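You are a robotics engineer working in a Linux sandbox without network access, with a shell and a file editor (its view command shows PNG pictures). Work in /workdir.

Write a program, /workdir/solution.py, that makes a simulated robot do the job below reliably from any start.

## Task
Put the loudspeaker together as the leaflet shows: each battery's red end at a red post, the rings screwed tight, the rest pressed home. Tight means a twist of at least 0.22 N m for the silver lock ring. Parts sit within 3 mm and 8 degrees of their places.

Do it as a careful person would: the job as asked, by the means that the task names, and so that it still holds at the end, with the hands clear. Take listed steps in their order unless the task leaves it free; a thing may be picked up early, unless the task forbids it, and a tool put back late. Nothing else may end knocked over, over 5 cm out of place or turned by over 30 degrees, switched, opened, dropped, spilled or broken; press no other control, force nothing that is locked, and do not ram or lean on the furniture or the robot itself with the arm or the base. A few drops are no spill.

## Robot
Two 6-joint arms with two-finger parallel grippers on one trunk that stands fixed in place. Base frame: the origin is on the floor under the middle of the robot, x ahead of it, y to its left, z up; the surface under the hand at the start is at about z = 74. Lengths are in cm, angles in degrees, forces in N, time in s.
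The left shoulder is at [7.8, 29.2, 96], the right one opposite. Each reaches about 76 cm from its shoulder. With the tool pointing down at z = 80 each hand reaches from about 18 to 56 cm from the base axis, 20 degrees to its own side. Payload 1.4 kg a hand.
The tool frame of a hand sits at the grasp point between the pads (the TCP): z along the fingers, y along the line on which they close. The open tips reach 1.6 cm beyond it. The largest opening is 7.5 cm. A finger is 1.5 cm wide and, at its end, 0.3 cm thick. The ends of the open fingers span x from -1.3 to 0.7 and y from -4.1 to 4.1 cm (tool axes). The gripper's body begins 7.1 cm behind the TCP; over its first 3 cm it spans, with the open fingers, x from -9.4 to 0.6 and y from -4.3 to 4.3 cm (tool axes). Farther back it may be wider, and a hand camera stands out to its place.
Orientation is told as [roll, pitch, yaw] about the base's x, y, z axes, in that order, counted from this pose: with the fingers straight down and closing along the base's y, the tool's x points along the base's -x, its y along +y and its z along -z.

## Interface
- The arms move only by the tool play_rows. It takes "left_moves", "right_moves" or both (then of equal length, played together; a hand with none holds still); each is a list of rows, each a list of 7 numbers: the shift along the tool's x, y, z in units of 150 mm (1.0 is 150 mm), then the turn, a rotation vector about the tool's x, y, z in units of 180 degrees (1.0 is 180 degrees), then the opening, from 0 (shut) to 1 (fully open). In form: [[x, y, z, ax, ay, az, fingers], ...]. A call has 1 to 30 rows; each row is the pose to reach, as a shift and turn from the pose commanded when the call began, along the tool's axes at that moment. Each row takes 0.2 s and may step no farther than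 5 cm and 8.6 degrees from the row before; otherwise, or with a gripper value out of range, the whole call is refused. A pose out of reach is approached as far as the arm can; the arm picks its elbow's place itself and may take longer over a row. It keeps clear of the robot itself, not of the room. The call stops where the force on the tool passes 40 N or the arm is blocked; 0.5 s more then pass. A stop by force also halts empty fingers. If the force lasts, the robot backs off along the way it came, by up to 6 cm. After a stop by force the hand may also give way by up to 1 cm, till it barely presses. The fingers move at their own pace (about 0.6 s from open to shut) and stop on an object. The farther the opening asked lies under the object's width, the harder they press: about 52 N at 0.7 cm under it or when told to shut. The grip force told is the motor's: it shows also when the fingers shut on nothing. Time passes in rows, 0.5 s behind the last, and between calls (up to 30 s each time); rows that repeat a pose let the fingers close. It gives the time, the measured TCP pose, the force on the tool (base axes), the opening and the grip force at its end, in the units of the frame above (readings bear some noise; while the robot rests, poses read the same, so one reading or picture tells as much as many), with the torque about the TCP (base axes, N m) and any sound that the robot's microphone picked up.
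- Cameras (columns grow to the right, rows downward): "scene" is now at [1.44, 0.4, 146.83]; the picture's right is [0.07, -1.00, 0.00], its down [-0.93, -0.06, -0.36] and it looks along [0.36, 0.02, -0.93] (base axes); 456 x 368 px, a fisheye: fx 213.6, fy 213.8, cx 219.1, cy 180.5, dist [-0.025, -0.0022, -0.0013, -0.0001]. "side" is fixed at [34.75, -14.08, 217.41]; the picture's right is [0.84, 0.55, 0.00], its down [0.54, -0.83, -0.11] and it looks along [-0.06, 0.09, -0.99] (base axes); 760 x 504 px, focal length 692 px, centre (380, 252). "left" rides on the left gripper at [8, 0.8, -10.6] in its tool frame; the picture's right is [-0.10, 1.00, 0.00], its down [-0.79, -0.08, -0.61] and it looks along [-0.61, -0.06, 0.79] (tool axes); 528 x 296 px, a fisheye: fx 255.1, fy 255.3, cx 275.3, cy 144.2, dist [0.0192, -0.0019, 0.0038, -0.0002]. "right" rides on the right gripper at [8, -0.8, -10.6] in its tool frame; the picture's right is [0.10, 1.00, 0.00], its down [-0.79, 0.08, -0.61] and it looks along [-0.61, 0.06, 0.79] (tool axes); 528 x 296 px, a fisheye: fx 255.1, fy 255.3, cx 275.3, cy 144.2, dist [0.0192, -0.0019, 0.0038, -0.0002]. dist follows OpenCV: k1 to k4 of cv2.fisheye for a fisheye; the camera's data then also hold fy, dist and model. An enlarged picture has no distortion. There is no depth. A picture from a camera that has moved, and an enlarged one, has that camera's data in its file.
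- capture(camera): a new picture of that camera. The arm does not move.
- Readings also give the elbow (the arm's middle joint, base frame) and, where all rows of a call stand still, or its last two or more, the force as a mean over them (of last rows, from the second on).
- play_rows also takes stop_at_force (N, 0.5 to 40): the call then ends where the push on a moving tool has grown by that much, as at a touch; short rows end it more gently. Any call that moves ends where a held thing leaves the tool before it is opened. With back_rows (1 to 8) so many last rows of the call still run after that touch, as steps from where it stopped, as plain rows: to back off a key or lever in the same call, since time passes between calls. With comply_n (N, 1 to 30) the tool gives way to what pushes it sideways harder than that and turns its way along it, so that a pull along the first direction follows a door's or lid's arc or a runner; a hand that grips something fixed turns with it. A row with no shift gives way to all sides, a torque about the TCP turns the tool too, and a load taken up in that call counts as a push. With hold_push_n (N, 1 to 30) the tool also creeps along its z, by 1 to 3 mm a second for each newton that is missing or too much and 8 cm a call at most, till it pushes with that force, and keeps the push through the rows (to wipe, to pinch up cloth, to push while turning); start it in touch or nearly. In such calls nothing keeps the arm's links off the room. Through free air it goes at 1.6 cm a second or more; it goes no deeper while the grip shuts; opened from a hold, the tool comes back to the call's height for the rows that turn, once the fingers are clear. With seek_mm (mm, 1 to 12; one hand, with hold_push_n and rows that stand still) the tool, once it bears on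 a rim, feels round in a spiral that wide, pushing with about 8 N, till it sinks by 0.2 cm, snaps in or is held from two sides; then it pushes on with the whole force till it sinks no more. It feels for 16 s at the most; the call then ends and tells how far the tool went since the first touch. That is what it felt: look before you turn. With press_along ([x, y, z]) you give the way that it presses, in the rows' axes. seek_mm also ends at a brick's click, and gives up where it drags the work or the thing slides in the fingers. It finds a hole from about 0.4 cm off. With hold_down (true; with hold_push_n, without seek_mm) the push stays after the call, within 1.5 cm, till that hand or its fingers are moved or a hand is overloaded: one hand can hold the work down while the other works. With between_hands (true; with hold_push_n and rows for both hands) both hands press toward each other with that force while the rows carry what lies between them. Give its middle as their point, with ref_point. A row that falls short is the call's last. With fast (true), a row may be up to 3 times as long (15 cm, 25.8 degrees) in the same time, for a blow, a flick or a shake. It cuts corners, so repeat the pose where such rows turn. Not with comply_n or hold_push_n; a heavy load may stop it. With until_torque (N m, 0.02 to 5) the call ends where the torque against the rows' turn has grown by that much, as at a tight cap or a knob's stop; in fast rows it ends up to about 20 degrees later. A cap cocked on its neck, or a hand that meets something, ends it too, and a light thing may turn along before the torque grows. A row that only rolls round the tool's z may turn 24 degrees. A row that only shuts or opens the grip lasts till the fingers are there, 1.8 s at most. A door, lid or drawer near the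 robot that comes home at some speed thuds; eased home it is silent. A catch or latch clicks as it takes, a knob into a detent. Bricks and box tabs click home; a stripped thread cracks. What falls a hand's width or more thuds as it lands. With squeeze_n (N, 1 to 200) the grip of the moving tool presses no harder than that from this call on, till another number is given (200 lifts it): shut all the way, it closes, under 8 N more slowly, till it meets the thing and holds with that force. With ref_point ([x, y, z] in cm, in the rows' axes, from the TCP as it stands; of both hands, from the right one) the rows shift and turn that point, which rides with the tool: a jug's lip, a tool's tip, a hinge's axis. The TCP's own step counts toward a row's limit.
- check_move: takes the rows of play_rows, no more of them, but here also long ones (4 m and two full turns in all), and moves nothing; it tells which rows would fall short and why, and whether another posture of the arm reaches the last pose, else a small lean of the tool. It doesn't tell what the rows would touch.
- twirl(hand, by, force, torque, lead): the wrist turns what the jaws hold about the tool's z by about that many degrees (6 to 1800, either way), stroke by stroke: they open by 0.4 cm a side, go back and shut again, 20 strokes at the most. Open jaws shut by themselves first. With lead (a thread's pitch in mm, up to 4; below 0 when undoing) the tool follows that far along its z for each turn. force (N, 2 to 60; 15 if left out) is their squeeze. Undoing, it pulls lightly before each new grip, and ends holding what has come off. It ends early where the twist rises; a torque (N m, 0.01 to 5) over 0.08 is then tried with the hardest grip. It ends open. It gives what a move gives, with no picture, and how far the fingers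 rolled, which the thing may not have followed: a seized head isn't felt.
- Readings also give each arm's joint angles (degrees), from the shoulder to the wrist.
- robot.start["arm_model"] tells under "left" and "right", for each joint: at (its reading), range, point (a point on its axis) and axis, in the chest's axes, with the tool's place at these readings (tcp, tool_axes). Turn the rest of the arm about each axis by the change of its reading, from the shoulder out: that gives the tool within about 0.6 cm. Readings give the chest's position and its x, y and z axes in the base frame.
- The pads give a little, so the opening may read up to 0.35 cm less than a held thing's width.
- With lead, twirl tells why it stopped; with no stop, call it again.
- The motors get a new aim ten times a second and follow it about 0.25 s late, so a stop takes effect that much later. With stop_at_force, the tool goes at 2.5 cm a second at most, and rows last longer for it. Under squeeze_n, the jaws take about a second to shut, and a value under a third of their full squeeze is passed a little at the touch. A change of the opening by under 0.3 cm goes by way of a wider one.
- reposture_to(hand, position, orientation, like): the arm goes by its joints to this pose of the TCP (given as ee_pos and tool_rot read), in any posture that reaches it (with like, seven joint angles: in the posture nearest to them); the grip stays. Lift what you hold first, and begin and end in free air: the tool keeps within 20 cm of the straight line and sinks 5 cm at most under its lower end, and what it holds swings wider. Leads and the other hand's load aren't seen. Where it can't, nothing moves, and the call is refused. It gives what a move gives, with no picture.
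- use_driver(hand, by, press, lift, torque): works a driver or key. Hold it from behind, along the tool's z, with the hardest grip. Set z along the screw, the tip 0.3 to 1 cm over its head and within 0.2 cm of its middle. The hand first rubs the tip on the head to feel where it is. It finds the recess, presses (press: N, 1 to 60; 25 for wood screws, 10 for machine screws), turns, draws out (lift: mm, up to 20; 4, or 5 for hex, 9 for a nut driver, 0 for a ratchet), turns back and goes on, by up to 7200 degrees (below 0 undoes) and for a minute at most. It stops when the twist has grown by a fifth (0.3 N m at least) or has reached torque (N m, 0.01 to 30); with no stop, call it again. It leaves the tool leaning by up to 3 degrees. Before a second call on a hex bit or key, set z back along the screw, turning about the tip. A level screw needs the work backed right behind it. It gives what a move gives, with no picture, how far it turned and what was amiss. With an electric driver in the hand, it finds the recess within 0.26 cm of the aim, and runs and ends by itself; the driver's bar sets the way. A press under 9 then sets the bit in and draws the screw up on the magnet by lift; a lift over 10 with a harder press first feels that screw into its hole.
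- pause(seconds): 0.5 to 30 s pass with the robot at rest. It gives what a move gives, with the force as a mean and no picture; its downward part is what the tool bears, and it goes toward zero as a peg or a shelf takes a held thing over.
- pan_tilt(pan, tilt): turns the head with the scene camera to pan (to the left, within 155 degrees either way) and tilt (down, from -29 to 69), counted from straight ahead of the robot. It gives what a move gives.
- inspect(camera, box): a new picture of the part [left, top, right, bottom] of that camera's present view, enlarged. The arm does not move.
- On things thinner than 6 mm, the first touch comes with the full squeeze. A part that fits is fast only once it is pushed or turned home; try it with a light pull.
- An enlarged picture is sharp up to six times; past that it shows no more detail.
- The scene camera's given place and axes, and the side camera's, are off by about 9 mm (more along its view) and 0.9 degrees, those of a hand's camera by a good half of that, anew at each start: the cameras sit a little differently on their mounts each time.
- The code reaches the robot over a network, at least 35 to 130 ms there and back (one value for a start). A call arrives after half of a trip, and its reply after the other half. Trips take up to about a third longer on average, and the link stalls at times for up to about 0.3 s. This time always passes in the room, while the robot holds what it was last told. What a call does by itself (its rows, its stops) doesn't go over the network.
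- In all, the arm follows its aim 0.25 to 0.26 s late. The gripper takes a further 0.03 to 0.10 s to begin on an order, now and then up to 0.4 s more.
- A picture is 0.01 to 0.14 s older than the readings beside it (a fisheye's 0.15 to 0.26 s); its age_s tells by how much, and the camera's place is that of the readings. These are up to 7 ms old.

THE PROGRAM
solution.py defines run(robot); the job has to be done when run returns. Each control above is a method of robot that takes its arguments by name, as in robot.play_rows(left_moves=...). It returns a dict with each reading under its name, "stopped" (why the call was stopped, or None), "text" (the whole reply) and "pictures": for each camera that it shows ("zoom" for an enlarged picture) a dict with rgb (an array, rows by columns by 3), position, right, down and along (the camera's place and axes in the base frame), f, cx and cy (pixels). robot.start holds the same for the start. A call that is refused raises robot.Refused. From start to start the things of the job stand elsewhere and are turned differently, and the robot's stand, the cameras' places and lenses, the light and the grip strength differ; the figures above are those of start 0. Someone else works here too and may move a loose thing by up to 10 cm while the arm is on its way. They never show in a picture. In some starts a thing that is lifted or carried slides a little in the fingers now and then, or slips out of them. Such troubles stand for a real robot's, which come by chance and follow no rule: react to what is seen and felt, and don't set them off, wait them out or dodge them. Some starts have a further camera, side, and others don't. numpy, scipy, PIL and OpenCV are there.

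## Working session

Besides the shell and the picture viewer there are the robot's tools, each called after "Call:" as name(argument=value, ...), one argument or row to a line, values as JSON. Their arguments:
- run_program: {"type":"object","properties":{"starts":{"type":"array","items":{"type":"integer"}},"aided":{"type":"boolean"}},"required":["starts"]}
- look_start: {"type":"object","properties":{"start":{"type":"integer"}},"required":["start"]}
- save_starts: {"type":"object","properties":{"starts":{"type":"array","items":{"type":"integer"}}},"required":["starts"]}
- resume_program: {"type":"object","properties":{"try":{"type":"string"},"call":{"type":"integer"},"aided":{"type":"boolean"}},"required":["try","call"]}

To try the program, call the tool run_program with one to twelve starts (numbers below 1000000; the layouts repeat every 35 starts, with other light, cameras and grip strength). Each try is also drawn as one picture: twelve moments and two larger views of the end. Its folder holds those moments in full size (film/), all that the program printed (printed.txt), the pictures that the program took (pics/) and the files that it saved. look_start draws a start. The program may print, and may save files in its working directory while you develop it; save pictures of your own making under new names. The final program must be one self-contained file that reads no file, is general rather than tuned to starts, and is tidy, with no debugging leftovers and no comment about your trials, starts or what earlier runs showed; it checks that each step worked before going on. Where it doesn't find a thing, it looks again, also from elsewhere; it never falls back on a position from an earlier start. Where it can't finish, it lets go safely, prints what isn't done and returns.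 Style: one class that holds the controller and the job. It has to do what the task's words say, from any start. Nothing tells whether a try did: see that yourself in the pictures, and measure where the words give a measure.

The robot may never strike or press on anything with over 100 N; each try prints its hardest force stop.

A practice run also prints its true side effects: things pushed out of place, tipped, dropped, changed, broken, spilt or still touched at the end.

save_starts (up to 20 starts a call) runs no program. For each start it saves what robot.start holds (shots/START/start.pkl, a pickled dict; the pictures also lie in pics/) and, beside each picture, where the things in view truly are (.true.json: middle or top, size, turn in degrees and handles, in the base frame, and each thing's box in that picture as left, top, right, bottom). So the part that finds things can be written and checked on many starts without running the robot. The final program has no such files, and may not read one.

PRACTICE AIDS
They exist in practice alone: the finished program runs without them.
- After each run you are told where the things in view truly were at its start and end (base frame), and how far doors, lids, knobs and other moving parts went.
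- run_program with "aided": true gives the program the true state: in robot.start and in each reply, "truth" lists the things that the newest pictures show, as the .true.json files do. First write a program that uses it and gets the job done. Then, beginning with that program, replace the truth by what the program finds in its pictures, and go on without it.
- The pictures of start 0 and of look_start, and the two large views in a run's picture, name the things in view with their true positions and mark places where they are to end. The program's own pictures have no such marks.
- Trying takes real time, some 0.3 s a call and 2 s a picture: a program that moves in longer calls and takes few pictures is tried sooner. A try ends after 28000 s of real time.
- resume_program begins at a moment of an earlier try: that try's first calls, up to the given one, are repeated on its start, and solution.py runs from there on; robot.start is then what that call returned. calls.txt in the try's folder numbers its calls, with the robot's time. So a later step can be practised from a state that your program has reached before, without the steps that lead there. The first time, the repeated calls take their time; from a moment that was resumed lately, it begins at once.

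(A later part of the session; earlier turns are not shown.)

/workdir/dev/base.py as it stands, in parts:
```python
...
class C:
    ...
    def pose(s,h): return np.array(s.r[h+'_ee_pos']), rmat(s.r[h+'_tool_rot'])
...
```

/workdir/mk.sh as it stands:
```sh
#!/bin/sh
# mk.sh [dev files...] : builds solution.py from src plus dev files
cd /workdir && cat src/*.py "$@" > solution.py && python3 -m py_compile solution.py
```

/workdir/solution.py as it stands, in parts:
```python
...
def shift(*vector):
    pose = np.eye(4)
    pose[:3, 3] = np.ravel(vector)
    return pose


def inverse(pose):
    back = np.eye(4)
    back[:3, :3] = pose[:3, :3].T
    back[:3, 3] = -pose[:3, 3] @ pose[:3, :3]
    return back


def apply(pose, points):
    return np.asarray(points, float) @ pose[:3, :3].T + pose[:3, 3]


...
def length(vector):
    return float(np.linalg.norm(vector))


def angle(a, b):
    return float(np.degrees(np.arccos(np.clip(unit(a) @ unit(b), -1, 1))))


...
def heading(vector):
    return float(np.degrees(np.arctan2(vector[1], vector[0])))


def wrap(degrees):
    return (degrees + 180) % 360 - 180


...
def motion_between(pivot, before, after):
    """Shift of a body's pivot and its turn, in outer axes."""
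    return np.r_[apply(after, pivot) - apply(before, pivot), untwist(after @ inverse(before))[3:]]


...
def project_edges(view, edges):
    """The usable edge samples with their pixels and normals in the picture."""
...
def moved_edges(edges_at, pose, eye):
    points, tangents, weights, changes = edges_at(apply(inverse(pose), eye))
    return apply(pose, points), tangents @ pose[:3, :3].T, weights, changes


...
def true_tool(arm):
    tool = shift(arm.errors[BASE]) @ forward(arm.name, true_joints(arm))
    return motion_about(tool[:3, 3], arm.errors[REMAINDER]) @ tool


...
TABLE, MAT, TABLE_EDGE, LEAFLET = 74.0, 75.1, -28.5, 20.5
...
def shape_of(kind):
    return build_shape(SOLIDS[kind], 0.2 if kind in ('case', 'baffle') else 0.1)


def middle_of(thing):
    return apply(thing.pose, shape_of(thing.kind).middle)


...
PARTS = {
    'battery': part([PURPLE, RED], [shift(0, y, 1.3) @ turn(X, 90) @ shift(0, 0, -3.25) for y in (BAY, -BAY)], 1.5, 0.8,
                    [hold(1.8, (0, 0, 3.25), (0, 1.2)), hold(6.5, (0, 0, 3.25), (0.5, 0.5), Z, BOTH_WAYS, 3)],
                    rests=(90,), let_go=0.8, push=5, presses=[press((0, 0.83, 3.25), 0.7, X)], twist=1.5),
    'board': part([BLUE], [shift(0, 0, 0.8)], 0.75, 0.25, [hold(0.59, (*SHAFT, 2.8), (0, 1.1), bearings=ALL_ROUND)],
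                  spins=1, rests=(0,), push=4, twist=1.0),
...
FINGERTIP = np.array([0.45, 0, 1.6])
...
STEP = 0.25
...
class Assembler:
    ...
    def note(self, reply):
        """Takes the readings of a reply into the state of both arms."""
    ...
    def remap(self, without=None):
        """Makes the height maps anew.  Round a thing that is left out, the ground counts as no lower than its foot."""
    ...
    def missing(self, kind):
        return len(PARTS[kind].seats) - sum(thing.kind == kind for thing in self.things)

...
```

```bash
cd /workdir && cat dev/x1.py dev/cfg.py dev/s1.py dev/s1.sh; ls runs/015_start10 | head -30; tail -3 runs/015_start10/calls.txt | cut -c1-300
```

```text
def from_truth(t):
    kind = t['name'].split()[-1]; s = shape_of(kind); c = np.array(t['centre']); guesses = []
    if kind == 'battery':
        R = turn(Z, t['yaw']) @ turn(Y, 90); guesses = [R @ turn(Y, a) for a in (-15, 15)] if c[2] < 75.9 else []
    elif kind in ('board', 'baffle'): R = turn(Z, t['yaw'] + 90)
    else:
        R = turn(Z, t['yaw'] + 90 * (kind == 'bumper'))
        if t['tilt']: guesses = [turn((np.cos(a), np.sin(a), 0), t['tilt']) @ R for a in np.radians(np.arange(0, 360, 20))]
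    th = new_thing(kind, shift(c) @ R @ shift(-s.middle)); th.guesses = [shift(c) @ g @ shift(-s.middle) for g in guesses]
    th.spread = covariance(.3, (15, 15, 3) if guesses else (1, 1, 3)); th.failures = int(kind != 'battery' and t['tilt'] > 40); return th
def setup(robot):
    job = Assembler(Spy(robot)); R = job.robot
    for arm in job.arms: job.park(arm)
    R.pan_tilt(pan=0, tilt=60); r = R.capture(camera='scene'); truth = r['truth']; lens = r['pictures']['scene']; shots = []
    for p in [(x, y, 75) for x in (31, 60) for y in (-31, 0, 31)]:
        local = apply(inverse(view_of(lens).pose), p)
        shots.append(R.inspect(camera='scene', box=zoom_box(lens, local, 19.5 / length(local), 76))['pictures']['zoom'])
    pickle.dump((lens, shots, truth), open('survey.pkl', 'wb'))
    job.things = [from_truth(t) for t in truth]
    K = CASES[SEED(robot, truth)]
    job.case = new_thing('case', shift(*K, MAT), True); job.things.append(job.case)
    job.ground[:] = TABLE; a, b = cells_of(np.array([[K[0] - 22.5, K[1] - 30], [K[0] + 8, K[1] + 30]]))
    job.ground[a[0]:a[1], b[0]:b[1]] = MAT; job.ground[cells_of(np.array([K[0] + 16, 0]))[0]:, b[0] + 60:b[1] - 60] = 100
    for t in job.things[:-1]:
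        for seat in PARTS[t.kind].seats:
            if length(apply(job.case.pose @ seat, shape_of(t.kind).middle) - middle_of(t)) < .5: t.seated = True; t.pose = job.case.pose @ seat
    job.remap()
    for arm in job.arms:
        job.calibrate_mount(arm); side = SIDES[arm.name]; c = job.case.pose[:3, 3]
        for d, yaw, tilt in ((-9, 12), -30, 15), ((-6, 3), 10, 35), ((-7, 8), -70, 30):
            goal = shift(c + [d[0], d[1] * side, 12]) @ tool_attitude(yaw * side, tilt)
            job.travel(arm, job.raised(arm, goal, 0)); job.fix_on_kit(arm, job.hand_view(arm, c, 13), c)
        say(arm.errors); job.park(arm)
    return job
def SEED(robot, truth):
    b = [t['centre'] for t in truth if 'board' in t['name']][0]
    if b[2] < 77.5 or abs((b[0] + 17.8 - 2.2 + 2.5) % 5 - 2.5) > 1: CASES[0] = (round((b[0] - 2.2) / 5) * 5 + 2.2, round((b[1] - .2) / 5) * 5 + .2)
    else: CASES[0] = (round((b[0] + 17.8 - 2.2) / 5) * 5 + 2.2, round((b[1] - .2) / 5) * 5 + .2)
    return 0
CASES = {}
def run(robot):
    seed = SEEDS.get(round(robot.start['left_ee_pos'][0] + robot.start['right_ee_pos'][1], 1)) if 'left_ee_pos' in robot.start else None
    job = setup(robot); say('seed', seed, CASES)
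    for kind in JOBS.get(seed, KINDS):
        kind, _, which = kind.partition(':')
        for n, seat in enumerate(PARTS[kind].seats):
            if which and str(n) != which: continue
            seat = job.case.pose @ seat
            try: ok = one(job, kind, seat)
            except Setback as e:
                say('SETBACK', e); ok = False
                for arm in job.arms:
                    if arm.held: job.ease(arm); job.release(arm, arm.width + .5)
            if not ok and kind in ('baffle',): return
    say('cpu', time.process_time() - DBG.cpu, 'real', time.time() - DBG.t0)
def one(job, kind, seat):
    if any(t.seated and t.kind == kind and length(t.pose[:3, 3] - seat[:3, 3]) < 1 for t in job.things): return True
    options = []
    for t in job.things:
        if t.kind == kind and not t.seated and not t.failures:
            job.remap(without=t); options += [(job.direct_plan(arm, t, seat), t) for arm in job.arms]
    if not options: return False
    plan, t = min(options, key=lambda o: o[0].cost); say('=====', kind, [round(float(o[0].cost), 1) for o in options])
    if not np.isfinite(plan.cost): return False
    t.failures = 1; t0 = time.time()
    plan = job.pick(t, plan); say('plan', plan.arm.name, plan.width, np.array(plan.parts), attitude(plan.place @ plan.grasp), 'lift', plan.place[2, 3] - seat[2, 3], 'w', plan.arm.width, plan.arm.squeeze)
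    place = job.insert(plan); snapped = 'snap' in job.sounds; job.release(plan.arm, plan.width); arm = plan.arm
    c = apply(place, shape_of(kind).middle)
    def tell(tag):
        job.hand_view(arm, c, 7); u = truth_of(kind, c); say(tag, kind, 'w', arm.width, 'off', np.array(u['centre']) - c, 'tilt', u['tilt'], 'yaw', u['yaw'], 'real', round(time.time() - t0)); return np.array(u['centre']) - c
    off = tell('RELEASED')
    if kind == 'ring' and length(off[:2]) < .5:
        job.remap(without=t); sp = job.screw_plan(arm, seat); job.remap()
        say('screw', sp.cost, len(sp.poses), attitude(sp.poses[0] @ sp.grasp), attitude(sp.poses[-1] @ sp.grasp))
        arm.opening = 7.2; job.travel(arm, shift(0, 0, off[2] + 2) @ sp.poses[0] @ sp.grasp); squeeze = 6; still = 0
        for k in range(30):
            lag, load = job.turn_ring(sp, off[2], squeeze); say('stroke', k, 'squeeze', squeeze, 'lag', lag, 'load', load)
            yaw = truth_of(kind, c)['yaw']; off = tell('turned')
            if abs(wrap(truth_of(kind, c)['yaw'] - yaw)) < 12: squeeze *= 1.4
            if squeeze > MAXSQ or 'crack' in job.sounds or length(off[:2]) > .5: break
        job.follow(arm, job.line(arm, shift(0, 0, 3) @ true_tool(arm), 4))
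    if not snapped and length(off[:2]) < .5:
        for spot in PARTS[kind].presses:
            job.press_home(t, place if kind != 'battery' else seat, spot, [arm]); off = tell('PRESSED')
    say('RESULT', kind, off, 'snapped', snapped, job.sounds[:80])
    if length(off[:2]) > .5 or off[2] > 1: say('FAILED'); return False
    t.seated = True; t.pose = shift(0, 0, off[2] * (abs(off[2]) > .11)) @ place; job.remap()
    job.fix_on_kit(arm, job.hand_view(arm, c, 12), c)
    return True
MAXSQ = 60
SEEDS = {20.9: 0, 16.0: 1, 31.9: 2, -10.1: 3, -10.3: 4, 10.3: 5, 21.1: 6, 14.6: 7, -9.5: 8, -5.9: 9, 24.5: 10, 18.9: 11, 28.5: 12, 23.8: 13, 15.4: 14, 24.2: 15, 15.8: 16, 16.5: 17, 15.6: 18, -8.4: 19}
KINDS=['battery','board','baffle','woofer']
W=['baffle','woofer:0','ring:0','grille:0']
JOBS={11:['battery','board','baffle'],19:['battery:1','board','baffle','knob'],7:['battery:0','board','baffle','knob'],10:W,15:W,18:W,13:W,
 5:['baffle','tweeter','tube','bumper:0'],4:['baffle','tweeter:0','tube','bumper:0'],6:['board','baffle','tube','knob','bumper:1']}
exec(open('dev/off.py').read())
class Fake:
    def __init__(s,seed): s.lens,s.shots,s.truth=pickle.load(open(f'runs/015_start{seed}/survey.pkl','rb')); s.start=pickle.load(open(f'shots/{seed}/start.pkl','rb'))
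    def pan_tilt(s,**k): return s.start
    def capture(s,**k): return {'pictures':{'scene':s.lens}}
    def inspect(s,camera,box):
        L=s.lens; ends=[]
        for u in (box[:2],box[2:],(box[0],box[3]),(box[2],box[1])):
            d=(np.array(u)-[L['cx'],L['cy']])/L['f']; ends.append(unit(d)*np.tan(length(d)))
        ends=np.array(ends); lo,hi=ends.min(0),ends.max(0); f=456/(hi-lo).max(); c=228-f*(lo+hi)/2
        p=dict(L,f=f,cx=c[0],cy=c[1],rgb=np.zeros((456,456,3))); v=view_of(p); P=v.pose[:3,3]+50*sight_lines(v,np.stack(np.meshgrid(*[np.arange(456)]*2),-1)); best=np.zeros((456,456)); im=np.full((456,456,3),150.)
        for w in map(view_of,s.shots):
            m=inset(w,P); im[m>best]=sample(w.image,project(w,P))[m>best]; best=np.maximum(best,m)
        p['rgb']=im; return {'pictures':{'zoom':p}}
_rec=recognise; LOG=[]
def recognise(view,kind,point,*a):
    f=_rec(view,kind,point,*a); LOG.append((kind,f)); return f
CROPS={}
for seed in map(int,sys.argv[1:]):
    R=Fake(seed); job=Assembler(R); t0=time.time(); job.find_case(); t1=time.time(); V=job.bench_views(); LOG.clear()
    b=[t['centre'] for t in R.truth if 'board' in t['name']][0]; K=shift(b[0]+17.8,b[1],MAT); W=K@inverse(job.case.pose)
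    L=leaflet_foot(V,job.case.pose); job.ground=ground_map(job.case.pose,L); job.search_bench(V)
    print('==',seed,'case',untwist(inverse(K)@job.case.pose)[[0,1,5]],'leaflet',(inverse(job.case.pose)@L)[:2,3].round(1),round(heading(L[:3,0])),job.head.gains,'t',round(t1-t0),round(time.time()-t1),'found',len(job.things)-1)
    good=[]
    for t in R.truth:
        kind=t['name'].split()[-1]; c=[(length(apply(W,middle_of(u))-t['centre']),u) for u in job.things if u.kind==kind]
        d,u=min(c,key=lambda x:x[0]) if c else (99,None)
        c=apply(inverse(W),t['centre']); v=max(V,key=lambda v:inset(v,c)); p=look_at(v,c,max(shape_of(kind).radius,2)*1.1,max(shape_of(kind).radius,2)/70)
        CROPS.setdefault(kind,[]).append(np.vstack([cv2.resize(draw(p,x,1,1),(150,150)) for x in ([],[(edge_source([(shape_of(kind),np.eye(4))]),u.pose)] if u else [])]))
        if d>2: print('  MISSING',t['name'],np.array(t['centre'])-K[:3,3],t['tilt'],[(round(float(f.merit),2),*apply(inverse(job.case.pose)@f.pose,shape_of(k).middle).round().astype(int).tolist()) for k,f in LOG if k==kind]); continue
        f=[f for k,f in LOG if f.pose is u.pose][0]; good.append(f); tilt=angle(u.pose[:3,2],Z)
        bad=d>.3 or (kind!='battery' and abs(tilt-t['tilt'])>5) or (kind in('baffle','board') and abs(wrap(heading(u.pose[:3,0])-t['yaw']-90))>4) or (kind=='battery' and abs(wrap(heading(u.pose[:3,2])-t['yaw']))>5)
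        if bad or f.merit<.68: print('  ',kind,'BAD'*bool(bad),f'd {d:.2f} tilt {tilt:.0f}/{t["tilt"]} merit {f.merit:.2f} sup {f.support:.2f} col {f.colour:.2f}')
    print('   false:',[(k,round(float(f.merit),2),*apply(inverse(job.case.pose)@f.pose,shape_of(k).middle).round().astype(int).tolist()) for k,f in LOG if f.merit>.58 and all(length(apply(f.pose,shape_of(k).middle)-middle_of(u))>1 for u in job.things if u.kind==k and any(g.pose is u.pose for g in good))])
pickle.dump(CROPS,open(f'/tmp/crops{sys.argv[1]}.pkl','wb'))
export OMP_NUM_THREADS=1 OPENBLAS_NUM_THREADS=1; (python3 dev/s1.py 19 7 5 10 4 > /tmp/a.txt 2>&1 & python3 dev/s1.py 13 11 15 18 6 > /tmp/b.txt 2>&1; wait); cat /tmp/a.txt /tmp/b.txt | grep -v 'false: \[\]'
calls.txt
f001.jpg
f002.jpg
f003.jpg
f004.jpg
f005.jpg
f006.jpg
f007.jpg
f008.jpg
f009.jpg
f010.jpg
f011.jpg
f012.jpg
f013.jpg
f014.jpg
f015.jpg
f016.jpg
f017.jpg
f018.jpg
film.png
printed.txt
solution.py
survey.pkl
67 106.1 s play_rows
68 107.9 s play_rows
69 107.9 s inspect
```

```bash
cd /workdir && mkdir -p dev/old && mv dev/x1.py dev/mock.py dev/debug.py dev/e[1-7].py dev/old/ && cat > dev/debug.py <<'EOF'


# ======== development only
import time, pickle, os, traceback, zlib, base64
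np.set_printoptions(precision=2, suppress=True, linewidth=250)
DBG = Record(n=0, truth=[], t=0, t0=time.time(), calls=0, cpu=time.process_time(), job=None, last={}, keep=False)
LOGF, JLOG = open('log.txt', 'w'), open('joints.txt', 'w')
_print = print
def say(*a):
    s = ' '.join(map(str, a))
    while '  ' in s: s = s.replace('  ', ' ')
    _print(f'[{DBG.calls} {DBG.t:.0f}s]', s.replace('[ ', '[').replace(' ]', ']'), file=LOGF, flush=True)
def print(*a): say('PRINT', *a)
def deg(six): return np.r_[six[:3], np.degrees(six[3:])]
def attitude(T): return f'lean {np.degrees(np.arcsin(-T[2, 0])):.0f} roll {np.degrees(np.arcsin(T[2, 1])):.0f} yaw {wrap(heading(T[:3, 1]) - 90):.0f}'
class Spy:
    def __init__(s, robot):
        s.r = robot; s.Refused = robot.Refused; s.start = dict(robot.start)
        if 'left_ee_pos' not in s.start: s.start.update(s.pause(seconds=.5))
    def __getattr__(s, name):
        def call(**k):
            try: r = getattr(s.r, name)(**k)
            except s.Refused as e:
                DBG.calls += 1; say('  !! refused', name, str(e)[:200]); raise
            DBG.calls += 1; DBG.t = r.get('t', DBG.t)
            if 'left_ee_pos' in r: DBG.last = r
            if r.get('truth'): DBG.truth = r['truth']
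            for line in r['text'].split('\n'):
                if any(w in line for w in ('heard', 'out of reach', 'stopped')): say('  !!', line[:160])
            return r
        return call
def overlay(view, edges_at, pose, tag):
    im = (255 * (view.image[..., ::-1].clip(0, 255) / 255) ** .7).astype(np.uint8).copy()
    im[view.usable < .5] //= 2
    e = moved_edges(edges_at, pose, view.pose[:3, 3]); keep, px, n, w = project_edges(view, e)
    for u in px[::2]: cv2.circle(im, (int(u[0] * 16), int(u[1] * 16)), 8, (0, 0, 255), -1, cv2.LINE_AA, 4)
    cv2.putText(im, tag, (3, 14), 0, .5, (0, 255, 255)); return im
_fit = fit_pose; FITS = [[]]
def fit_pose(view, edges_at, *a, **k):
    r = _fit(view, edges_at, *a, **k)
    if len(FITS) > 1: FITS[-1].append((r, view, edges_at))
    return r
def watch(name, text, before=lambda *a, **k: None, picture=False):
    old = getattr(Assembler, name)
    def new(self, *a, **k):
        FITS.append([]); b = before(self, *a, **k); line = ''; out = None
        try:
            out = old(self, *a, **k)
            try: line = text(self, b, out, *a, **k)
            except Exception: line = 'LOGERR ' + traceback.format_exc()[-300:]
            return out
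        except Setback as e: line = 'X'; raise
        finally:
            fits = FITS.pop()
            if picture and fits:
                r, view, edges_at = max(fits, key=lambda f: f[0].merit); DBG.n += 1
                line = f'#{DBG.n} sup {r.support:.2f} m {r.merit:.2f}/{len(fits)} ' + line
                cv2.imwrite(f'f{DBG.n:03d}.jpg', overlay(view, edges_at, r.pose, f'{DBG.n} c{DBG.calls} {name} {r.support:.2f}'))
            if line: say(name, line)
    setattr(Assembler, name, new)
def world():
    c = DBG.job.case.pose
    return shift(round((c[0, 3] - 2.2) / 5) * 5 + 2.2, round((c[1, 3] - .2) / 5) * 5 + .2, MAT) @ inverse(c)
def truth_of(kind, near):
    c = [t for t in DBG.truth if kind in t['name']]; near = apply(world(), near)
    return min(c, key=lambda t: length(np.array(t['centre']) - near)) if c else None
def true_off(kind, near, point=None):
    t = truth_of(kind, near)
    return f"T {np.array(t['centre']) - apply(world(), near if point is None else point)} tilt {t['tilt']} yaw {t['yaw']}" if t else 'T-'
def rel(p): return apply(inverse(DBG.job.case.pose), p).round(1)
def fread(arm): return np.array(DBG.last.get(arm.name + '_ft_force')).round(0)
watch('calibrate_mount', lambda s, b, o, arm, op: f'{arm.name} {arm.mount[:3, 3]}', picture=True)
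watch('calibrate', lambda s, b, o, arm: f'{arm.name} {arm.errors[:15]} gains {arm.gains}')
watch('fix_on_kit', lambda s, b, o, arm, *a: f'{arm.name} {"" if o else "FAILED"} jump {deg(motion_between((0, 0, 1.5), b, true_tool(arm)))}', lambda s, arm, *a: true_tool(arm), True)
watch('fix_in_hand', lambda s, b, o, arm: f'{arm.held.kind} w {arm.width} change {deg(motion_between(shape_of(arm.held.kind).middle, b, arm.held.grip))}', lambda s, arm: arm.held.grip, True)
watch('fix_on_thing', lambda s, b, o, arm, t, **k: f'{t.kind} change {deg(motion_between(shape_of(t.kind).middle, b, inverse(true_tool(arm)) @ t.pose))} tilt {angle(t.pose[:3, 2], Z):.0f} {true_off(t.kind, middle_of(t))}',
      lambda s, arm, t, **k: inverse(true_tool(arm)) @ t.pose, True)
def _obs(s, b, o, arm, seat):
    t = arm.held; m = shape_of(t.kind).middle; pose = true_tool(arm) @ t.grip
    return f'OFF {deg(motion_between(m, seat, pose))} ' + true_off(t.kind, apply(pose, m), apply(seat, m))
watch('observe', _obs, picture=True)
watch('settle', lambda s, b, o, arm, goal, *a, **k: f'{o} err {deg(motion_between(a[3] if len(a) > 3 else (0, 0, 1.5), goal, true_tool(arm)))}')
watch('bear', lambda s, b, o, arm, goal, point, force, *a: f'{force:.0f}N {"SWAY" * (len(a) > 1)} h {o:.2f} off {motion_between(point, goal, true_tool(arm))[:2]} F {fread(arm)}')
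def _plan(p): return f'{p.arm.name} cost {p.cost:.1f} w {p.width} {"final" if p.final else "STOPOVER"} from {rel(middle_of(p.thing))} tilt {angle(p.thing.pose[:3, 2], Z):.0f} pick {attitude(p.thing.pose @ p.spin @ p.grasp)} place {attitude(p.place @ p.grasp)}'
watch('choose', lambda s, b, o, *a: _plan(o) + f' cpu {time.process_time() - b:.0f}', lambda *a: time.process_time())
watch('pick', lambda s, b, o, plan: 'None' if o is None else _plan(o))
watch('measure_seated', lambda s, b, o, arm, t, seat: f'{t.kind} {np.array(o)} snapped {t.snapped} {true_off(t.kind, apply(seat, shape_of(t.kind).middle))}', picture=True)
watch('put_down', lambda s, b, o, *a: 'done')
watch('press_plan', lambda s, b, o, *a: f'{o.arm.name} {o.cost:.1f} {attitude(o.tool)}')
watch('screw_plan', lambda s, b, o, *a: f'{o.arm.name} {o.cost:.1f} n {len(o.tools)} {attitude(o.tools[0])} .. {attitude(o.tools[-1])}' if np.isfinite(o.cost) else 'inf')
def _ring(s, b, o, arm, tools, squeeze):
    c = apply(tools[0], FINGERTIP)
    return f'squeeze {squeeze:.1f} twist {o:.2f} ' + true_off('ring', c, s.case.pose[:3, 3] + [0, 0, 4.75])
watch('turn_ring', _ring)
def _found(s, b, o, *a):
    out = []
    for t in s.things:
        if not t.seated:
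            u = truth_of(t.kind, middle_of(t)); d = length(np.array(u['centre']) - apply(world(), middle_of(t))) if u else 99
            if d > .5 or (t.kind != 'battery' and abs(u['tilt'] - angle(t.pose[:3, 2], Z)) > 8): out.append(f'WRONG {t.kind} {rel(middle_of(t))} d {d:.1f} tilt {angle(t.pose[:3, 2], Z):.0f}/{u and u["tilt"]}')
    return f'missing {[k for k in PARTS if s.missing(k)]} ' + ' | '.join(out) * bool(DBG.truth)
watch('search_bench', _found)
watch('find_case', lambda s, b, o: f'{s.case.pose[:3, 3]} yaw {heading(s.case.pose[:3, 0]):.1f} gains {s.head.gains}', picture=True)
watch('inspect_speaker', lambda s, b, o: f'{o}')
_aim = Assembler.aim
def aim(self, arm, aims, *a, **k):
    b = arm.joints.copy()
    try: return _aim(self, arm, aims, *a, **k)
    finally: _print(DBG.calls, arm.name[0], traceback.extract_stack(limit=2)[0].name, len(aims), 'from', b, 'first', np.array(aims[0]) - b, 'aim', np.array(aims[-1]) - b, 'got', arm.joints - b, 'F', fread(arm), file=JLOG, flush=True)
Assembler.aim = aim
def dump(job, name):
    state = {k: v for k, v in vars(job).items() if k not in ('robot', 'maps')}
    open(name, 'wb').write(zlib.compress(pickle.dumps((DBG.calls, DBG.n, state))))
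_fit_part = Assembler.fit_part
def fit_part(self, kind, seat):
    i = [k for k, (_, s) in enumerate(self.steps) if s is seat][0]
    dump(self, f'state{i}.pkl'); say(f'===== STEP {i} {kind} real {time.time() - DBG.t0:.0f} cpu {time.process_time() - DBG.cpu:.0f}')
    if i >= CFG.get('stop', 99): raise SystemExit
    return _fit_part(self, kind, seat)
Assembler.fit_part = fit_part
CFG = {}
def run(robot):
    spy = Spy(robot)
    try:
        if 'state' in CFG:
            job = Assembler.__new__(Assembler); DBG.calls, DBG.n, state = pickle.loads(zlib.decompress(base64.b64decode(CFG['state'])))
            vars(job).update(state); job.robot = spy; job.remap(); job.prepare = lambda: None; job.note(spy.start)
        else: job = Assembler(spy)
        DBG.job = job
        CFG.get('main', Assembler.assemble)(job)
    except SystemExit: pass
    except Exception: say('CRASH', traceback.format_exc()); _print('CRASH')
    say(f'END real {time.time() - DBG.t0:.0f} cpu {time.process_time() - DBG.cpu:.0f}')
EOF
cat > dev/brief.sh <<'EOF'
#!/bin/sh
# brief.sh RUN [from] [to] : condensed log ; X=regex to leave out
f=/workdir/runs/$1/log.txt
awk -v a=${2:-0} -v b=${3:-99999} '/^\[[0-9]/{n=substr($1,2)+0} n>=a && n<=b' $f | grep -v "${X:-fix_on_kit\|calibrate}" | sed 's/ [0-9]*s\]/]/; s/\([ []-*\)0\./\1./g; s/\(settle [0-9]*\) err \[\([^ ]* [^ ]* [^ ]*\).*/\1 \2/' | cut -c1-${W:-150}
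EOF
cat > dev/sum.sh <<'EOF'
#!/bin/sh
# sum.sh RUNPREFIX : one block per start with steps and setbacks
for d in /workdir/runs/$1_*; do echo "## $(basename $d) $(grep -c STEP $d/log.txt) steps $(tail -1 $d/log.txt)"; grep -h "PRINT\|CRASH\|Error\|LOGERR\|WRONG\|missing \['\|refused\|stopped\|pop\|crack\|thud\|STOPOVER" $d/log.txt | grep -v "^\[[0-9]* [0-9]*s\] pick" | sed 's/ [0-9]*s\]/]/; s/PRINT Setback://' | cut -c1-${W:-110} | head -${N:-8}; done
EOF
chmod +x dev/*.sh; echo "CFG.update(stop=5)" > dev/cfg.py; ./mk.sh dev/debug.py dev/cfg.py; python3 -m pyflakes solution.py 2>/dev/null | head; sh dev/s1.sh
```

```text
== 19 case [0.24 1.43 0.01] leaflet [11.3  1. ] -2 [0.92 0.95 1.06] t 4 61 found 16
   tweeter BAD d 0.36 tilt 58/70 merit 0.75 sup 0.84 col 0.93
   false: [('tube', 0.62, 25, 24, 0)]
== 7 case [ 0.87  0.38 -0.  ] leaflet [16.  -4.9] 9 [0.94 0.94 0.98] t 3 82 found 16
   grille BAD d 0.87 tilt 15/22 merit 0.78 sup 0.88 col 0.88
   grille BAD d 0.95 tilt 16/21 merit 0.76 sup 0.90 col 0.87
  MISSING white bass tube [-0.3 19.8  1.1] 0 [(0.65, 0, 20, 1), (0.71, -22, 29, 0), (0.38, 13, 14, 2), (0.46, 19, -24, 3), (0.26, -12, -31, 0), (0.49, -18, 7, 1), (0.44, -18, 8, 1), (0.6, -22, 12, 0), (0.45, -18, 9, 1), (0.38, -18, 9, 1)]
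   false: [('tube', 0.65, 0, 20, 1), ('tube', 0.71, -22, 29, 0), ('tube', 0.6, -22, 12, 0)]
== 5 case [-0.53 -0.03  0.01] leaflet [15.5  4.9] 9 [1.15 1.13 1.27] t 3 72 found 16
== 10 case [-1.63  0.1   0.  ] leaflet [13.4 -2. ] -2 [0.96 0.96 0.99] t 3 64 found 16
== 4 case [ 0.11 -0.23 -0.  ] leaflet [14.5 -8. ] 1 [0.92 0.92 0.93] t 2 60 found 16
== 13 case [ 2.02 -1.06 -0.  ] leaflet [13.8 -0. ] -2 [1.08 1.08 1.14] t 4 76 found 16
   grille BAD d 0.51 tilt 2/0 merit 0.63 sup 0.75 col 0.88
== 11 case [ 0.38  1.8  -0.  ] leaflet [16.6  3. ] -2 [1.19 1.18 1.23] t 3 85 found 16
== 15 case [ 0.26  1.08 -0.01] leaflet [13.7 -5.9] 9 [1.02 1.06 1.16] t 3 81 found 16
  MISSING silver lock ring [ -6.8 -32.    0.5] 14 [(0.36, -18, 12, 3), (0.37, -17, 33, 2), (0.74, 8, 30, 8), (0.24, -20, -16, 3), (0.57, -22, -25, 3), (0.84, -3, 25, 1), (0.72, -7, -32, 1), (0.35, -11, -49, 2), (0.5, 10, 13, 6), (0.51, 15, -22, 4)]
   grille BAD d 0.53 tilt 1/0 merit 0.63 sup 0.66 col 1.00
   false: [('ring', 0.74, 8, 30, 8), ('ring', 0.72, -7, -32, 1)]
== 18 case [-1.2   1.2   0.01] leaflet [16.8 -4.9] 10 [0.95 0.89 0.87] t 3 72 found 16
   battery BAD d 0.36 tilt 69/13 merit 0.83 sup 0.86 col 0.96
   bumper BAD d 0.22 tilt 10/0 merit 0.82 sup 0.83 col 0.97
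   false: [('tube', 0.62, -21, 28, 1)]
== 6 case [-0.01 -1.02 -0.01] leaflet [14.8  9. ] -3 [0.9  0.87 0.91] t 2 59 found 16
   tube BAD d 1.47 tilt 0/0 merit 0.70 sup 0.73 col 0.94
   false: [('ring', 0.6, -22, -5, 3), ('ring', 0.63, -22, -26, 3)]
```

```bash
cd /workdir && echo "CFG.update(stop=99)" > dev/cfg.py; ./mk.sh dev/debug.py dev/cfg.py
```

```text
(no output)
```

Call:
run_program(
  starts=[10,7,15],
  aided=true,
)

```text
start 10: the program ran to its end; ended at 4076 s after 2545 calls; force stops 0; side effects: none; picture: runs/016_start10/film.png
truly, at the start (base frame, cm): blue circuit board middle [34.4, 0.2, 77.9], turned -90.0 degrees; woofer middle [27.2, 15.7, 75.3], turned -89.0 degrees; woofer middle [33.1, -28.9, 76.4], turned -23.0 degrees; purple battery middle [29.6, 7.9, 75.7], turned 11.0 degrees; purple battery middle [27.4, -8.3, 74.9], turned 46.0 degrees; teal baffle middle [42.7, 0.2, 76.1], turned -90.0 degrees; silver lock ring middle [56.6, 26.3, 76.0], turned -81.0 degrees; round grille middle [30.9, 29.6, 75.2], turned 90.0 degrees; copper tweeter middle [36.4, -6.0, 76.0], turned -43.0 degrees; orange bumper middle [44.0, 29.4, 76.7], turned 60.0 degrees; silver lock ring middle [45.7, -20.3, 76.0], turned -76.0 degrees; round grille middle [27.7, -19.8, 74.5], turned 50.0 degrees; copper tweeter middle [63.0, 4.0, 74.9], turned -6.0 degrees; orange bumper middle [57.3, -26.4, 76.7], turned 93.0 degrees; white bass tube middle [35.7, 29.7, 76.2], turned -115.0 degrees; yellow knob middle [36.3, -22.3, 75.8], turned 38.0 degrees
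truly, at the end (base frame, cm): blue circuit board middle [52.3, 0.2, 77.9], turned -90.0 degrees; woofer middle [52.2, 7.4, 78.9], turned 0.0 degrees; woofer middle [52.2, -6.9, 78.9], turned -79.0 degrees; purple battery middle [52.3, -6.4, 76.4], turned -90.0 degrees; purple battery middle [52.3, 6.8, 76.5], turned -91.0 degrees; teal baffle middle [52.3, 0.2, 78.5], turned -90.0 degrees; silver lock ring middle [52.3, 7.3, 79.8], turned -163.0 degrees; round grille middle [52.3, 7.3, 81.0], turned 5.0 degrees; copper tweeter middle [52.3, 3.0, 78.8], turned 67.0 degrees; orange bumper middle [35.7, -20.2, 76.7], turned -90.0 degrees; silver lock ring middle [52.3, -6.9, 79.8], turned -5.0 degrees; round grille middle [52.3, -6.9, 81.0], turned -34.0 degrees; copper tweeter middle [52.3, -2.5, 78.7], turned -36.0 degrees; orange bumper middle [52.3, 11.6, 77.1], turned 90.0 degrees; white bass tube middle [53.7, 0.2, 78.4], turned -65.0 degrees; yellow knob middle [50.9, 0.2, 79.5], turned -44.0 degrees

start 7: the program ran to its end; ended at 2132 s after 1082 calls; force stops 0; side effects: none; picture: runs/016_start7/film.png
truly, at the start (base frame, cm): blue circuit board middle [24.4, 0.2, 77.9], turned -90.0 degrees; woofer middle [28.8, 35.1, 75.3], turned -29.0 degrees; woofer middle [53.1, -14.6, 75.7], turned 68.0 degrees; purple battery middle [24.5, 13.8, 76.0], turned 151.0 degrees; purple battery middle [24.4, -8.3, 76.0], turned -90.0 degrees; teal baffle middle [32.7, 0.2, 76.1], turned -90.0 degrees; silver lock ring middle [35.7, 26.2, 76.0], turned -90.0 degrees; round grille middle [19.9, 24.0, 75.3], turned -120.0 degrees; copper tweeter middle [27.9, 22.9, 76.0], turned 6.0 degrees; orange bumper middle [49.2, -7.2, 76.7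], turned 36.0 degrees; silver lock ring middle [33.0, -28.0, 76.0], turned -123.0 degrees; round grille middle [19.8, -20.4, 75.3], turned 135.0 degrees; copper tweeter middle [28.1, -14.4, 76.0], turned 38.0 degrees; orange bumper middle [23.1, -28.3, 76.7], turned 110.0 degrees; white bass tube middle [41.9, 20.0, 76.2], turned -45.0 degrees; yellow knob middle [37.1, -14.7, 75.8], turned -162.0 degrees
truly, at the end (base frame, cm): blue circuit board middle [42.2, 0.2, 77.9], turned -90.0 degrees; woofer middle [42.2, 7.3, 78.9], turned -90.0 degrees; woofer middle [42.2, -6.9, 78.9], turned 67.0 degrees; purple battery middle [42.2, -6.4, 76.4], turned -90.0 degrees; purple battery middle [42.2, 6.8, 76.4], turned -89.0 degrees; teal baffle middle [42.2, 0.2, 78.5], turned -90.0 degrees; silver lock ring middle [42.2, 7.3, 79.8], turned -135.0 degrees; round grille middle [19.6, 24.0, 75.3], turned -120.0 degrees; copper tweeter middle [27.9, 22.9, 76.0], turned 6.0 degrees; orange bumper middle [49.2, -7.2, 76.7], turned 36.0 degrees; silver lock ring middle [42.2, -6.9, 79.8], turned -177.0 degrees; round grille middle [19.5, -20.4, 75.2], turned 135.0 degrees; copper tweeter middle [28.1, -14.4, 76.0], turned 38.0 degrees; orange bumper middle [23.1, -28.3, 76.7], turned 110.0 degrees; white bass tube middle [41.9, 20.0, 76.2], turned -45.0 degrees; yellow knob middle [37.1, -14.7, 75.8], turned -162.0 degrees

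start 15: the program ran to its end; ended at 1730 s after 980 calls; force stops 0; side effects: none; picture: runs/016_start15/film.png
truly, at the start (base frame, cm): blue circuit board middle [29.4, -4.8, 77.9], turned -90.0 degrees; woofer middle [22.5, -2.1, 75.3], turned 92.0 degrees; woofer middle [30.5, -34.5, 76.4], turned 111.0 degrees; purple battery middle [22.8, 8.2, 74.9], turned -47.0 degrees; purple battery middle [29.4, -13.3, 76.0], turned -90.0 degrees; teal baffle middle [37.7, -4.8, 76.1], turned -90.0 degrees; silver lock ring middle [44.6, 20.3, 76.0], turned -72.0 degrees; round grille middle [25.0, 27.2, 75.1], turned -85.0 degrees; copper tweeter middle [57.4, 24.1, 74.9], turned -11.0 degrees; orange bumper middle [28.2, 16.9, 76.7], turned 70.0 degrees; silver lock ring middle [40.4, -36.8, 75.6], turned 15.0 degrees; round grille middle [23.3, -27.2, 74.5], turned -166.0 degrees; copper tweeter middle [31.9, 7.2, 76.0], turned 130.0 degrees; orange bumper middle [44.1, -23.4, 76.7], turned -54.0 degrees; white bass tube middle [32.1, 30.1, 75.1], turned 160.0 degrees; yellow knob middle [30.7, -21.5, 75.8], turned -54.0 degrees
truly, at the end (base frame, cm): blue circuit board middle [47.2, -4.8, 77.9], turned -90.0 degrees; woofer middle [47.2, -11.9, 78.9], turned 112.0 degrees; woofer middle [47.2, 2.3, 78.9], turned -118.0 degrees; purple battery middle [47.2, 1.8, 76.4], turned -91.0 degrees; purple battery middle [47.2, -11.4, 76.4], turned -91.0 degrees; teal baffle middle [47.2, -4.8, 78.5], turned -90.0 degrees; silver lock ring middle [47.3, 2.3, 79.8], turned -51.0 degrees; round grille middle [47.3, 2.3, 81.0], turned -167.0 degrees; copper tweeter middle [47.2, -7.5, 78.7], turned -163.0 degrees; orange bumper middle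 [47.3, 6.6, 77.1], turned 90.0 degrees; silver lock ring middle [47.2, -11.9, 79.8], turned 32.0 degrees; round grille middle [47.2, -11.9, 81.0], turned -46.0 degrees; copper tweeter middle [47.2, -2.0, 78.7], turned 160.0 degrees; orange bumper middle [47.2, -16.2, 77.1], turned -90.0 degrees; white bass tube middle [48.6, -4.8, 78.4], turned -152.0 degrees; yellow knob middle [45.8, -4.8, 79.5], turned 16.0 degrees
```

```bash
cd /workdir; N=40 dev/sum.sh 016; grep -h STEP runs/016_start15/log.txt | cut -c1-70
```

```text
## 016_start10 16 steps [2545 4076s] END real 9705 cpu 710
[259]  !! stopped in row 5 (right hand): the held thing left the tool; the commanded pose is now the measured 
[259]  the arm was stopped.
[698]  the tweeter is not where it was.
[706] search_bench missing [] WRONG tube [-16.5 29.3 1.2] d 0.2 tilt 12/0
[830]  the tweeter does not go in.
[851] search_bench missing [] WRONG tube [-16.5 29.3 1.2] d 0.3 tilt 13/0
[1084]  the bumper does not go in.
[1223]  the bumper does not go in.
[1366]  the bumper does not go in.
[1402]  the grip on the bumper missed.
[1410] search_bench missing ['bumper'] 
[1497] search_bench missing ['bumper'] 
[1500] choose left cost 29.7 w 5.8 STOPOVER from [-15.2 18.7 0.9] tilt 90 pick lean -30 roll -3 yaw 51 place l
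[1502]  the bumper is not where it was.
[1509] search_bench missing ['bumper'] 
[1516]  the bumper is not where it was.
[1524] choose left cost 32.0 w 5.8 STOPOVER from [-16.5 23.5 0.8] tilt 91 pick lean 13 roll -0 yaw -1 place le
[1667]  the bumper does not go in.
[1685] search_bench missing [] WRONG bumper [-16.3 -20.3 1.6] d 0.0 tilt 1/180
[1780]  the bumper does not go in.
[1803] search_bench missing [] WRONG bumper [-16.5 -20.5 1.6] d 0.0 tilt 1/180
[1905]  the bumper does not go in.
[1925] search_bench missing [] WRONG bumper [-16.5 -20.3 1.6] d 0.1 tilt 1/180
[2001]  the bumper does not go in.
[2024] search_bench missing [] WRONG bumper [-16.7 -20.5 1.6] d 0.0 tilt 1/180
[2135]  the bumper does not go in.
[2157] search_bench missing [] WRONG bumper [-16.5 -20.4 1.6] d 0.1 tilt 1/180
[2259]  the bumper does not go in.
[2281] search_bench missing [] WRONG bumper [-16.4 -20.1 1.6] d 0.1 tilt 1/180
[2380]  the bumper does not go in.
[2403] search_bench missing [] WRONG bumper [-16.5 -20.4 1.6] d 0.0 tilt 1/180
[2525]  the bumper does not go in.
[2525] PRINT Stopping: giving up on the bumper.
[2545] PRINT Not done: bumper.
## 016_start15 16 steps [980 1730s] END real 4203 cpu 298
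[11] search_bench missing [] WRONG grille [-24.4 -22.4 -0.6] d 0.5 tilt 1/0
[313]  the ring is not where it was.
[321] search_bench missing [] WRONG grille [-24.4 -22.4 -0.6] d 0.5 tilt 1/0
[980] PRINT The loudspeaker is assembled.
## 016_start7 8 steps [1082 2132s] END real 5849 cpu 1043
[11] search_bench missing [] WRONG grille [-22.5 23.6 0.8] d 0.7 tilt 10/22 | WRONG grille [-9.4 -28. 2.4] d 1
[281]  the battery does not go in.
[301] search_bench missing [] WRONG grille [-22.6 23.5 1.2] d 1.1 tilt 20/21 | WRONG grille [-9.4 -28. 2.4] d 
[402]  the battery does not go in.
[422] search_bench missing ['ring'] WRONG grille [-22.7 23.5 1.2] d 1.1 tilt 20/21 | WRONG grille [-9.3 -28. 2
[669] choose right cost 24.9 w 4.7 STOPOVER from [11. -14.9 0.6] tilt 57 pick lean 15 roll -0 yaw 5 place lean
[845]  !! stopped in row 4 (left hand): the held thing left the tool; the commanded pose is now the measured o
[872] search_bench missing [] WRONG grille [-22.8 23.5 1.1] d 1.0 tilt 17/20 | WRONG grille [-22.9 -20.3 1.1] 
[980]  !! stopped in row 15 (right hand): the held thing left the tool; the commanded pose is now the measured
[980]  the arm was stopped.
[981]  !! stopped in row 1 (right hand): the held thing left the tool; the commanded pose is now the measured 
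[988] search_bench missing [] WRONG grille [-22.8 23.5 1.2] d 1.1 tilt 20/20 | WRONG grille [-23. -20.3 1.1] d
[988] choose right cost 32.4 w 5.6 STOPOVER from [-21.2 -8.7 2.8] tilt 104 pick lean 2 roll -2 yaw -1 place le
[992]  the ring is not where it was.
[999] search_bench missing [] WRONG grille [-22.8 23.5 1.2] d 1.0 tilt 21/20 | WRONG grille [-23. -20.3 1.2] d
[999] choose left cost 31.5 w 5.6 STOPOVER from [-21.1 9.2 2.9] tilt 107 pick lean -1 roll -1 yaw 0 place lean
[1003]  the ring is not where it was.
[1010] search_bench missing [] WRONG grille [-22.8 23.5 1.1] d 1.0 tilt 18/20 | WRONG grille [-23. -20.3 1.1] 
[1010] choose right cost 30.6 w 5.6 STOPOVER from [17.8 -21.6 3.9] tilt 120 pick lean 35 roll 10 yaw 3 place l
[1014]  the ring is not where it was.
[1021] search_bench missing [] WRONG grille [-22.8 23.5 1.2] d 1.1 tilt 20/20 | WRONG grille [-23. -20.3 1.1] 
[1021] choose left cost 33.5 w 5.6 STOPOVER from [-21.1 -7.2 2.9] tilt 106 pick lean -2 roll -8 yaw -2 place l
[1024]  the arm was stopped.
[1032] search_bench missing [] WRONG grille [-22.8 23.5 1.1] d 1.0 tilt 18/20 | WRONG grille [-23. -20.3 1.1] 
[1032] choose right cost 31.3 w 5.6 STOPOVER from [-21.1 9. 2.9] tilt 107 pick lean 5 roll -0 yaw 0 place lean
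[1034]  the ring is not where it was.
[1041] search_bench missing [] WRONG grille [-22.8 23.5 1.1] d 1.0 tilt 17/20 | WRONG grille [-23. -20.3 1.1] 
[1041] choose left cost 30.3 w 5.6 STOPOVER from [12.4 11.4 4.3] tilt 58 pick lean 32 roll 5 yaw 4 place lean 
[1045]  the ring is not where it was.
[1052] search_bench missing [] WRONG grille [-22.8 23.5 1.1] d 1.0 tilt 17/20 | WRONG grille [-23. -20.3 1.1] 
[1052] choose right cost 33.8 w 5.6 STOPOVER from [-21.2 -8.7 2.8] tilt 104 pick lean 2 roll -2 yaw -1 place l
[1056]  the ring is not where it was.
[1063] search_bench missing [] WRONG grille [-22.8 23.5 1.1] d 1.0 tilt 17/20 | WRONG grille [-23. -20.3 1.1] 
[1063] choose right cost 29.2 w 5.6 STOPOVER from [17.8 -21.6 3.9] tilt 120 pick lean 36 roll 10 yaw 2 place l
[1067]  the ring is not where it was.
[1074] search_bench missing [] WRONG grille [-22.8 23.5 1.1] d 1.0 tilt 18/20 | WRONG grille [-23. -20.3 1.2] 
[1074] choose left cost 30.2 w 5.6 STOPOVER from [12.4 11.4 4.3] tilt 58 pick lean 32 roll 5 yaw 5 place lean 
[1078]  the ring is not where it was.
[1078] PRINT Stopping: giving up on the ring.
[1082] PRINT Not done: ring, grille, grille, tweeter, tweeter, tube, knob, bumper, bumper.
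[31 89s] ===== STEP 0 battery real 186 cpu 59
[109 198s] ===== STEP 1 battery real 450 cpu 72
[171 278s] ===== STEP 2 board real 649 cpu 81
[203 325s] ===== STEP 3 baffle real 748 cpu 88
[253 398s] ===== STEP 4 woofer real 947 cpu 107
[279 440s] ===== STEP 5 woofer real 1029 cpu 116
[309 487s] ===== STEP 6 ring real 1137 cpu 128
[463 854s] ===== STEP 7 ring real 2024 cpu 197
[585 1119s] ===== STEP 8 grille real 2785 cpu 214
[648 1220s] ===== STEP 9 grille real 3053 cpu 223
[690 1293s] ===== STEP 10 tweeter real 3200 cpu 243
[746 1379s] ===== STEP 11 tweeter real 3418 cpu 259
[782 1438s] ===== STEP 12 tube real 3535 cpu 264
[821 1502s] ===== STEP 13 knob real 3641 cpu 272
[848 1548s] ===== STEP 14 bumper real 3746 cpu 279
[893 1613s] ===== STEP 15 bumper real 3911 cpu 287
```

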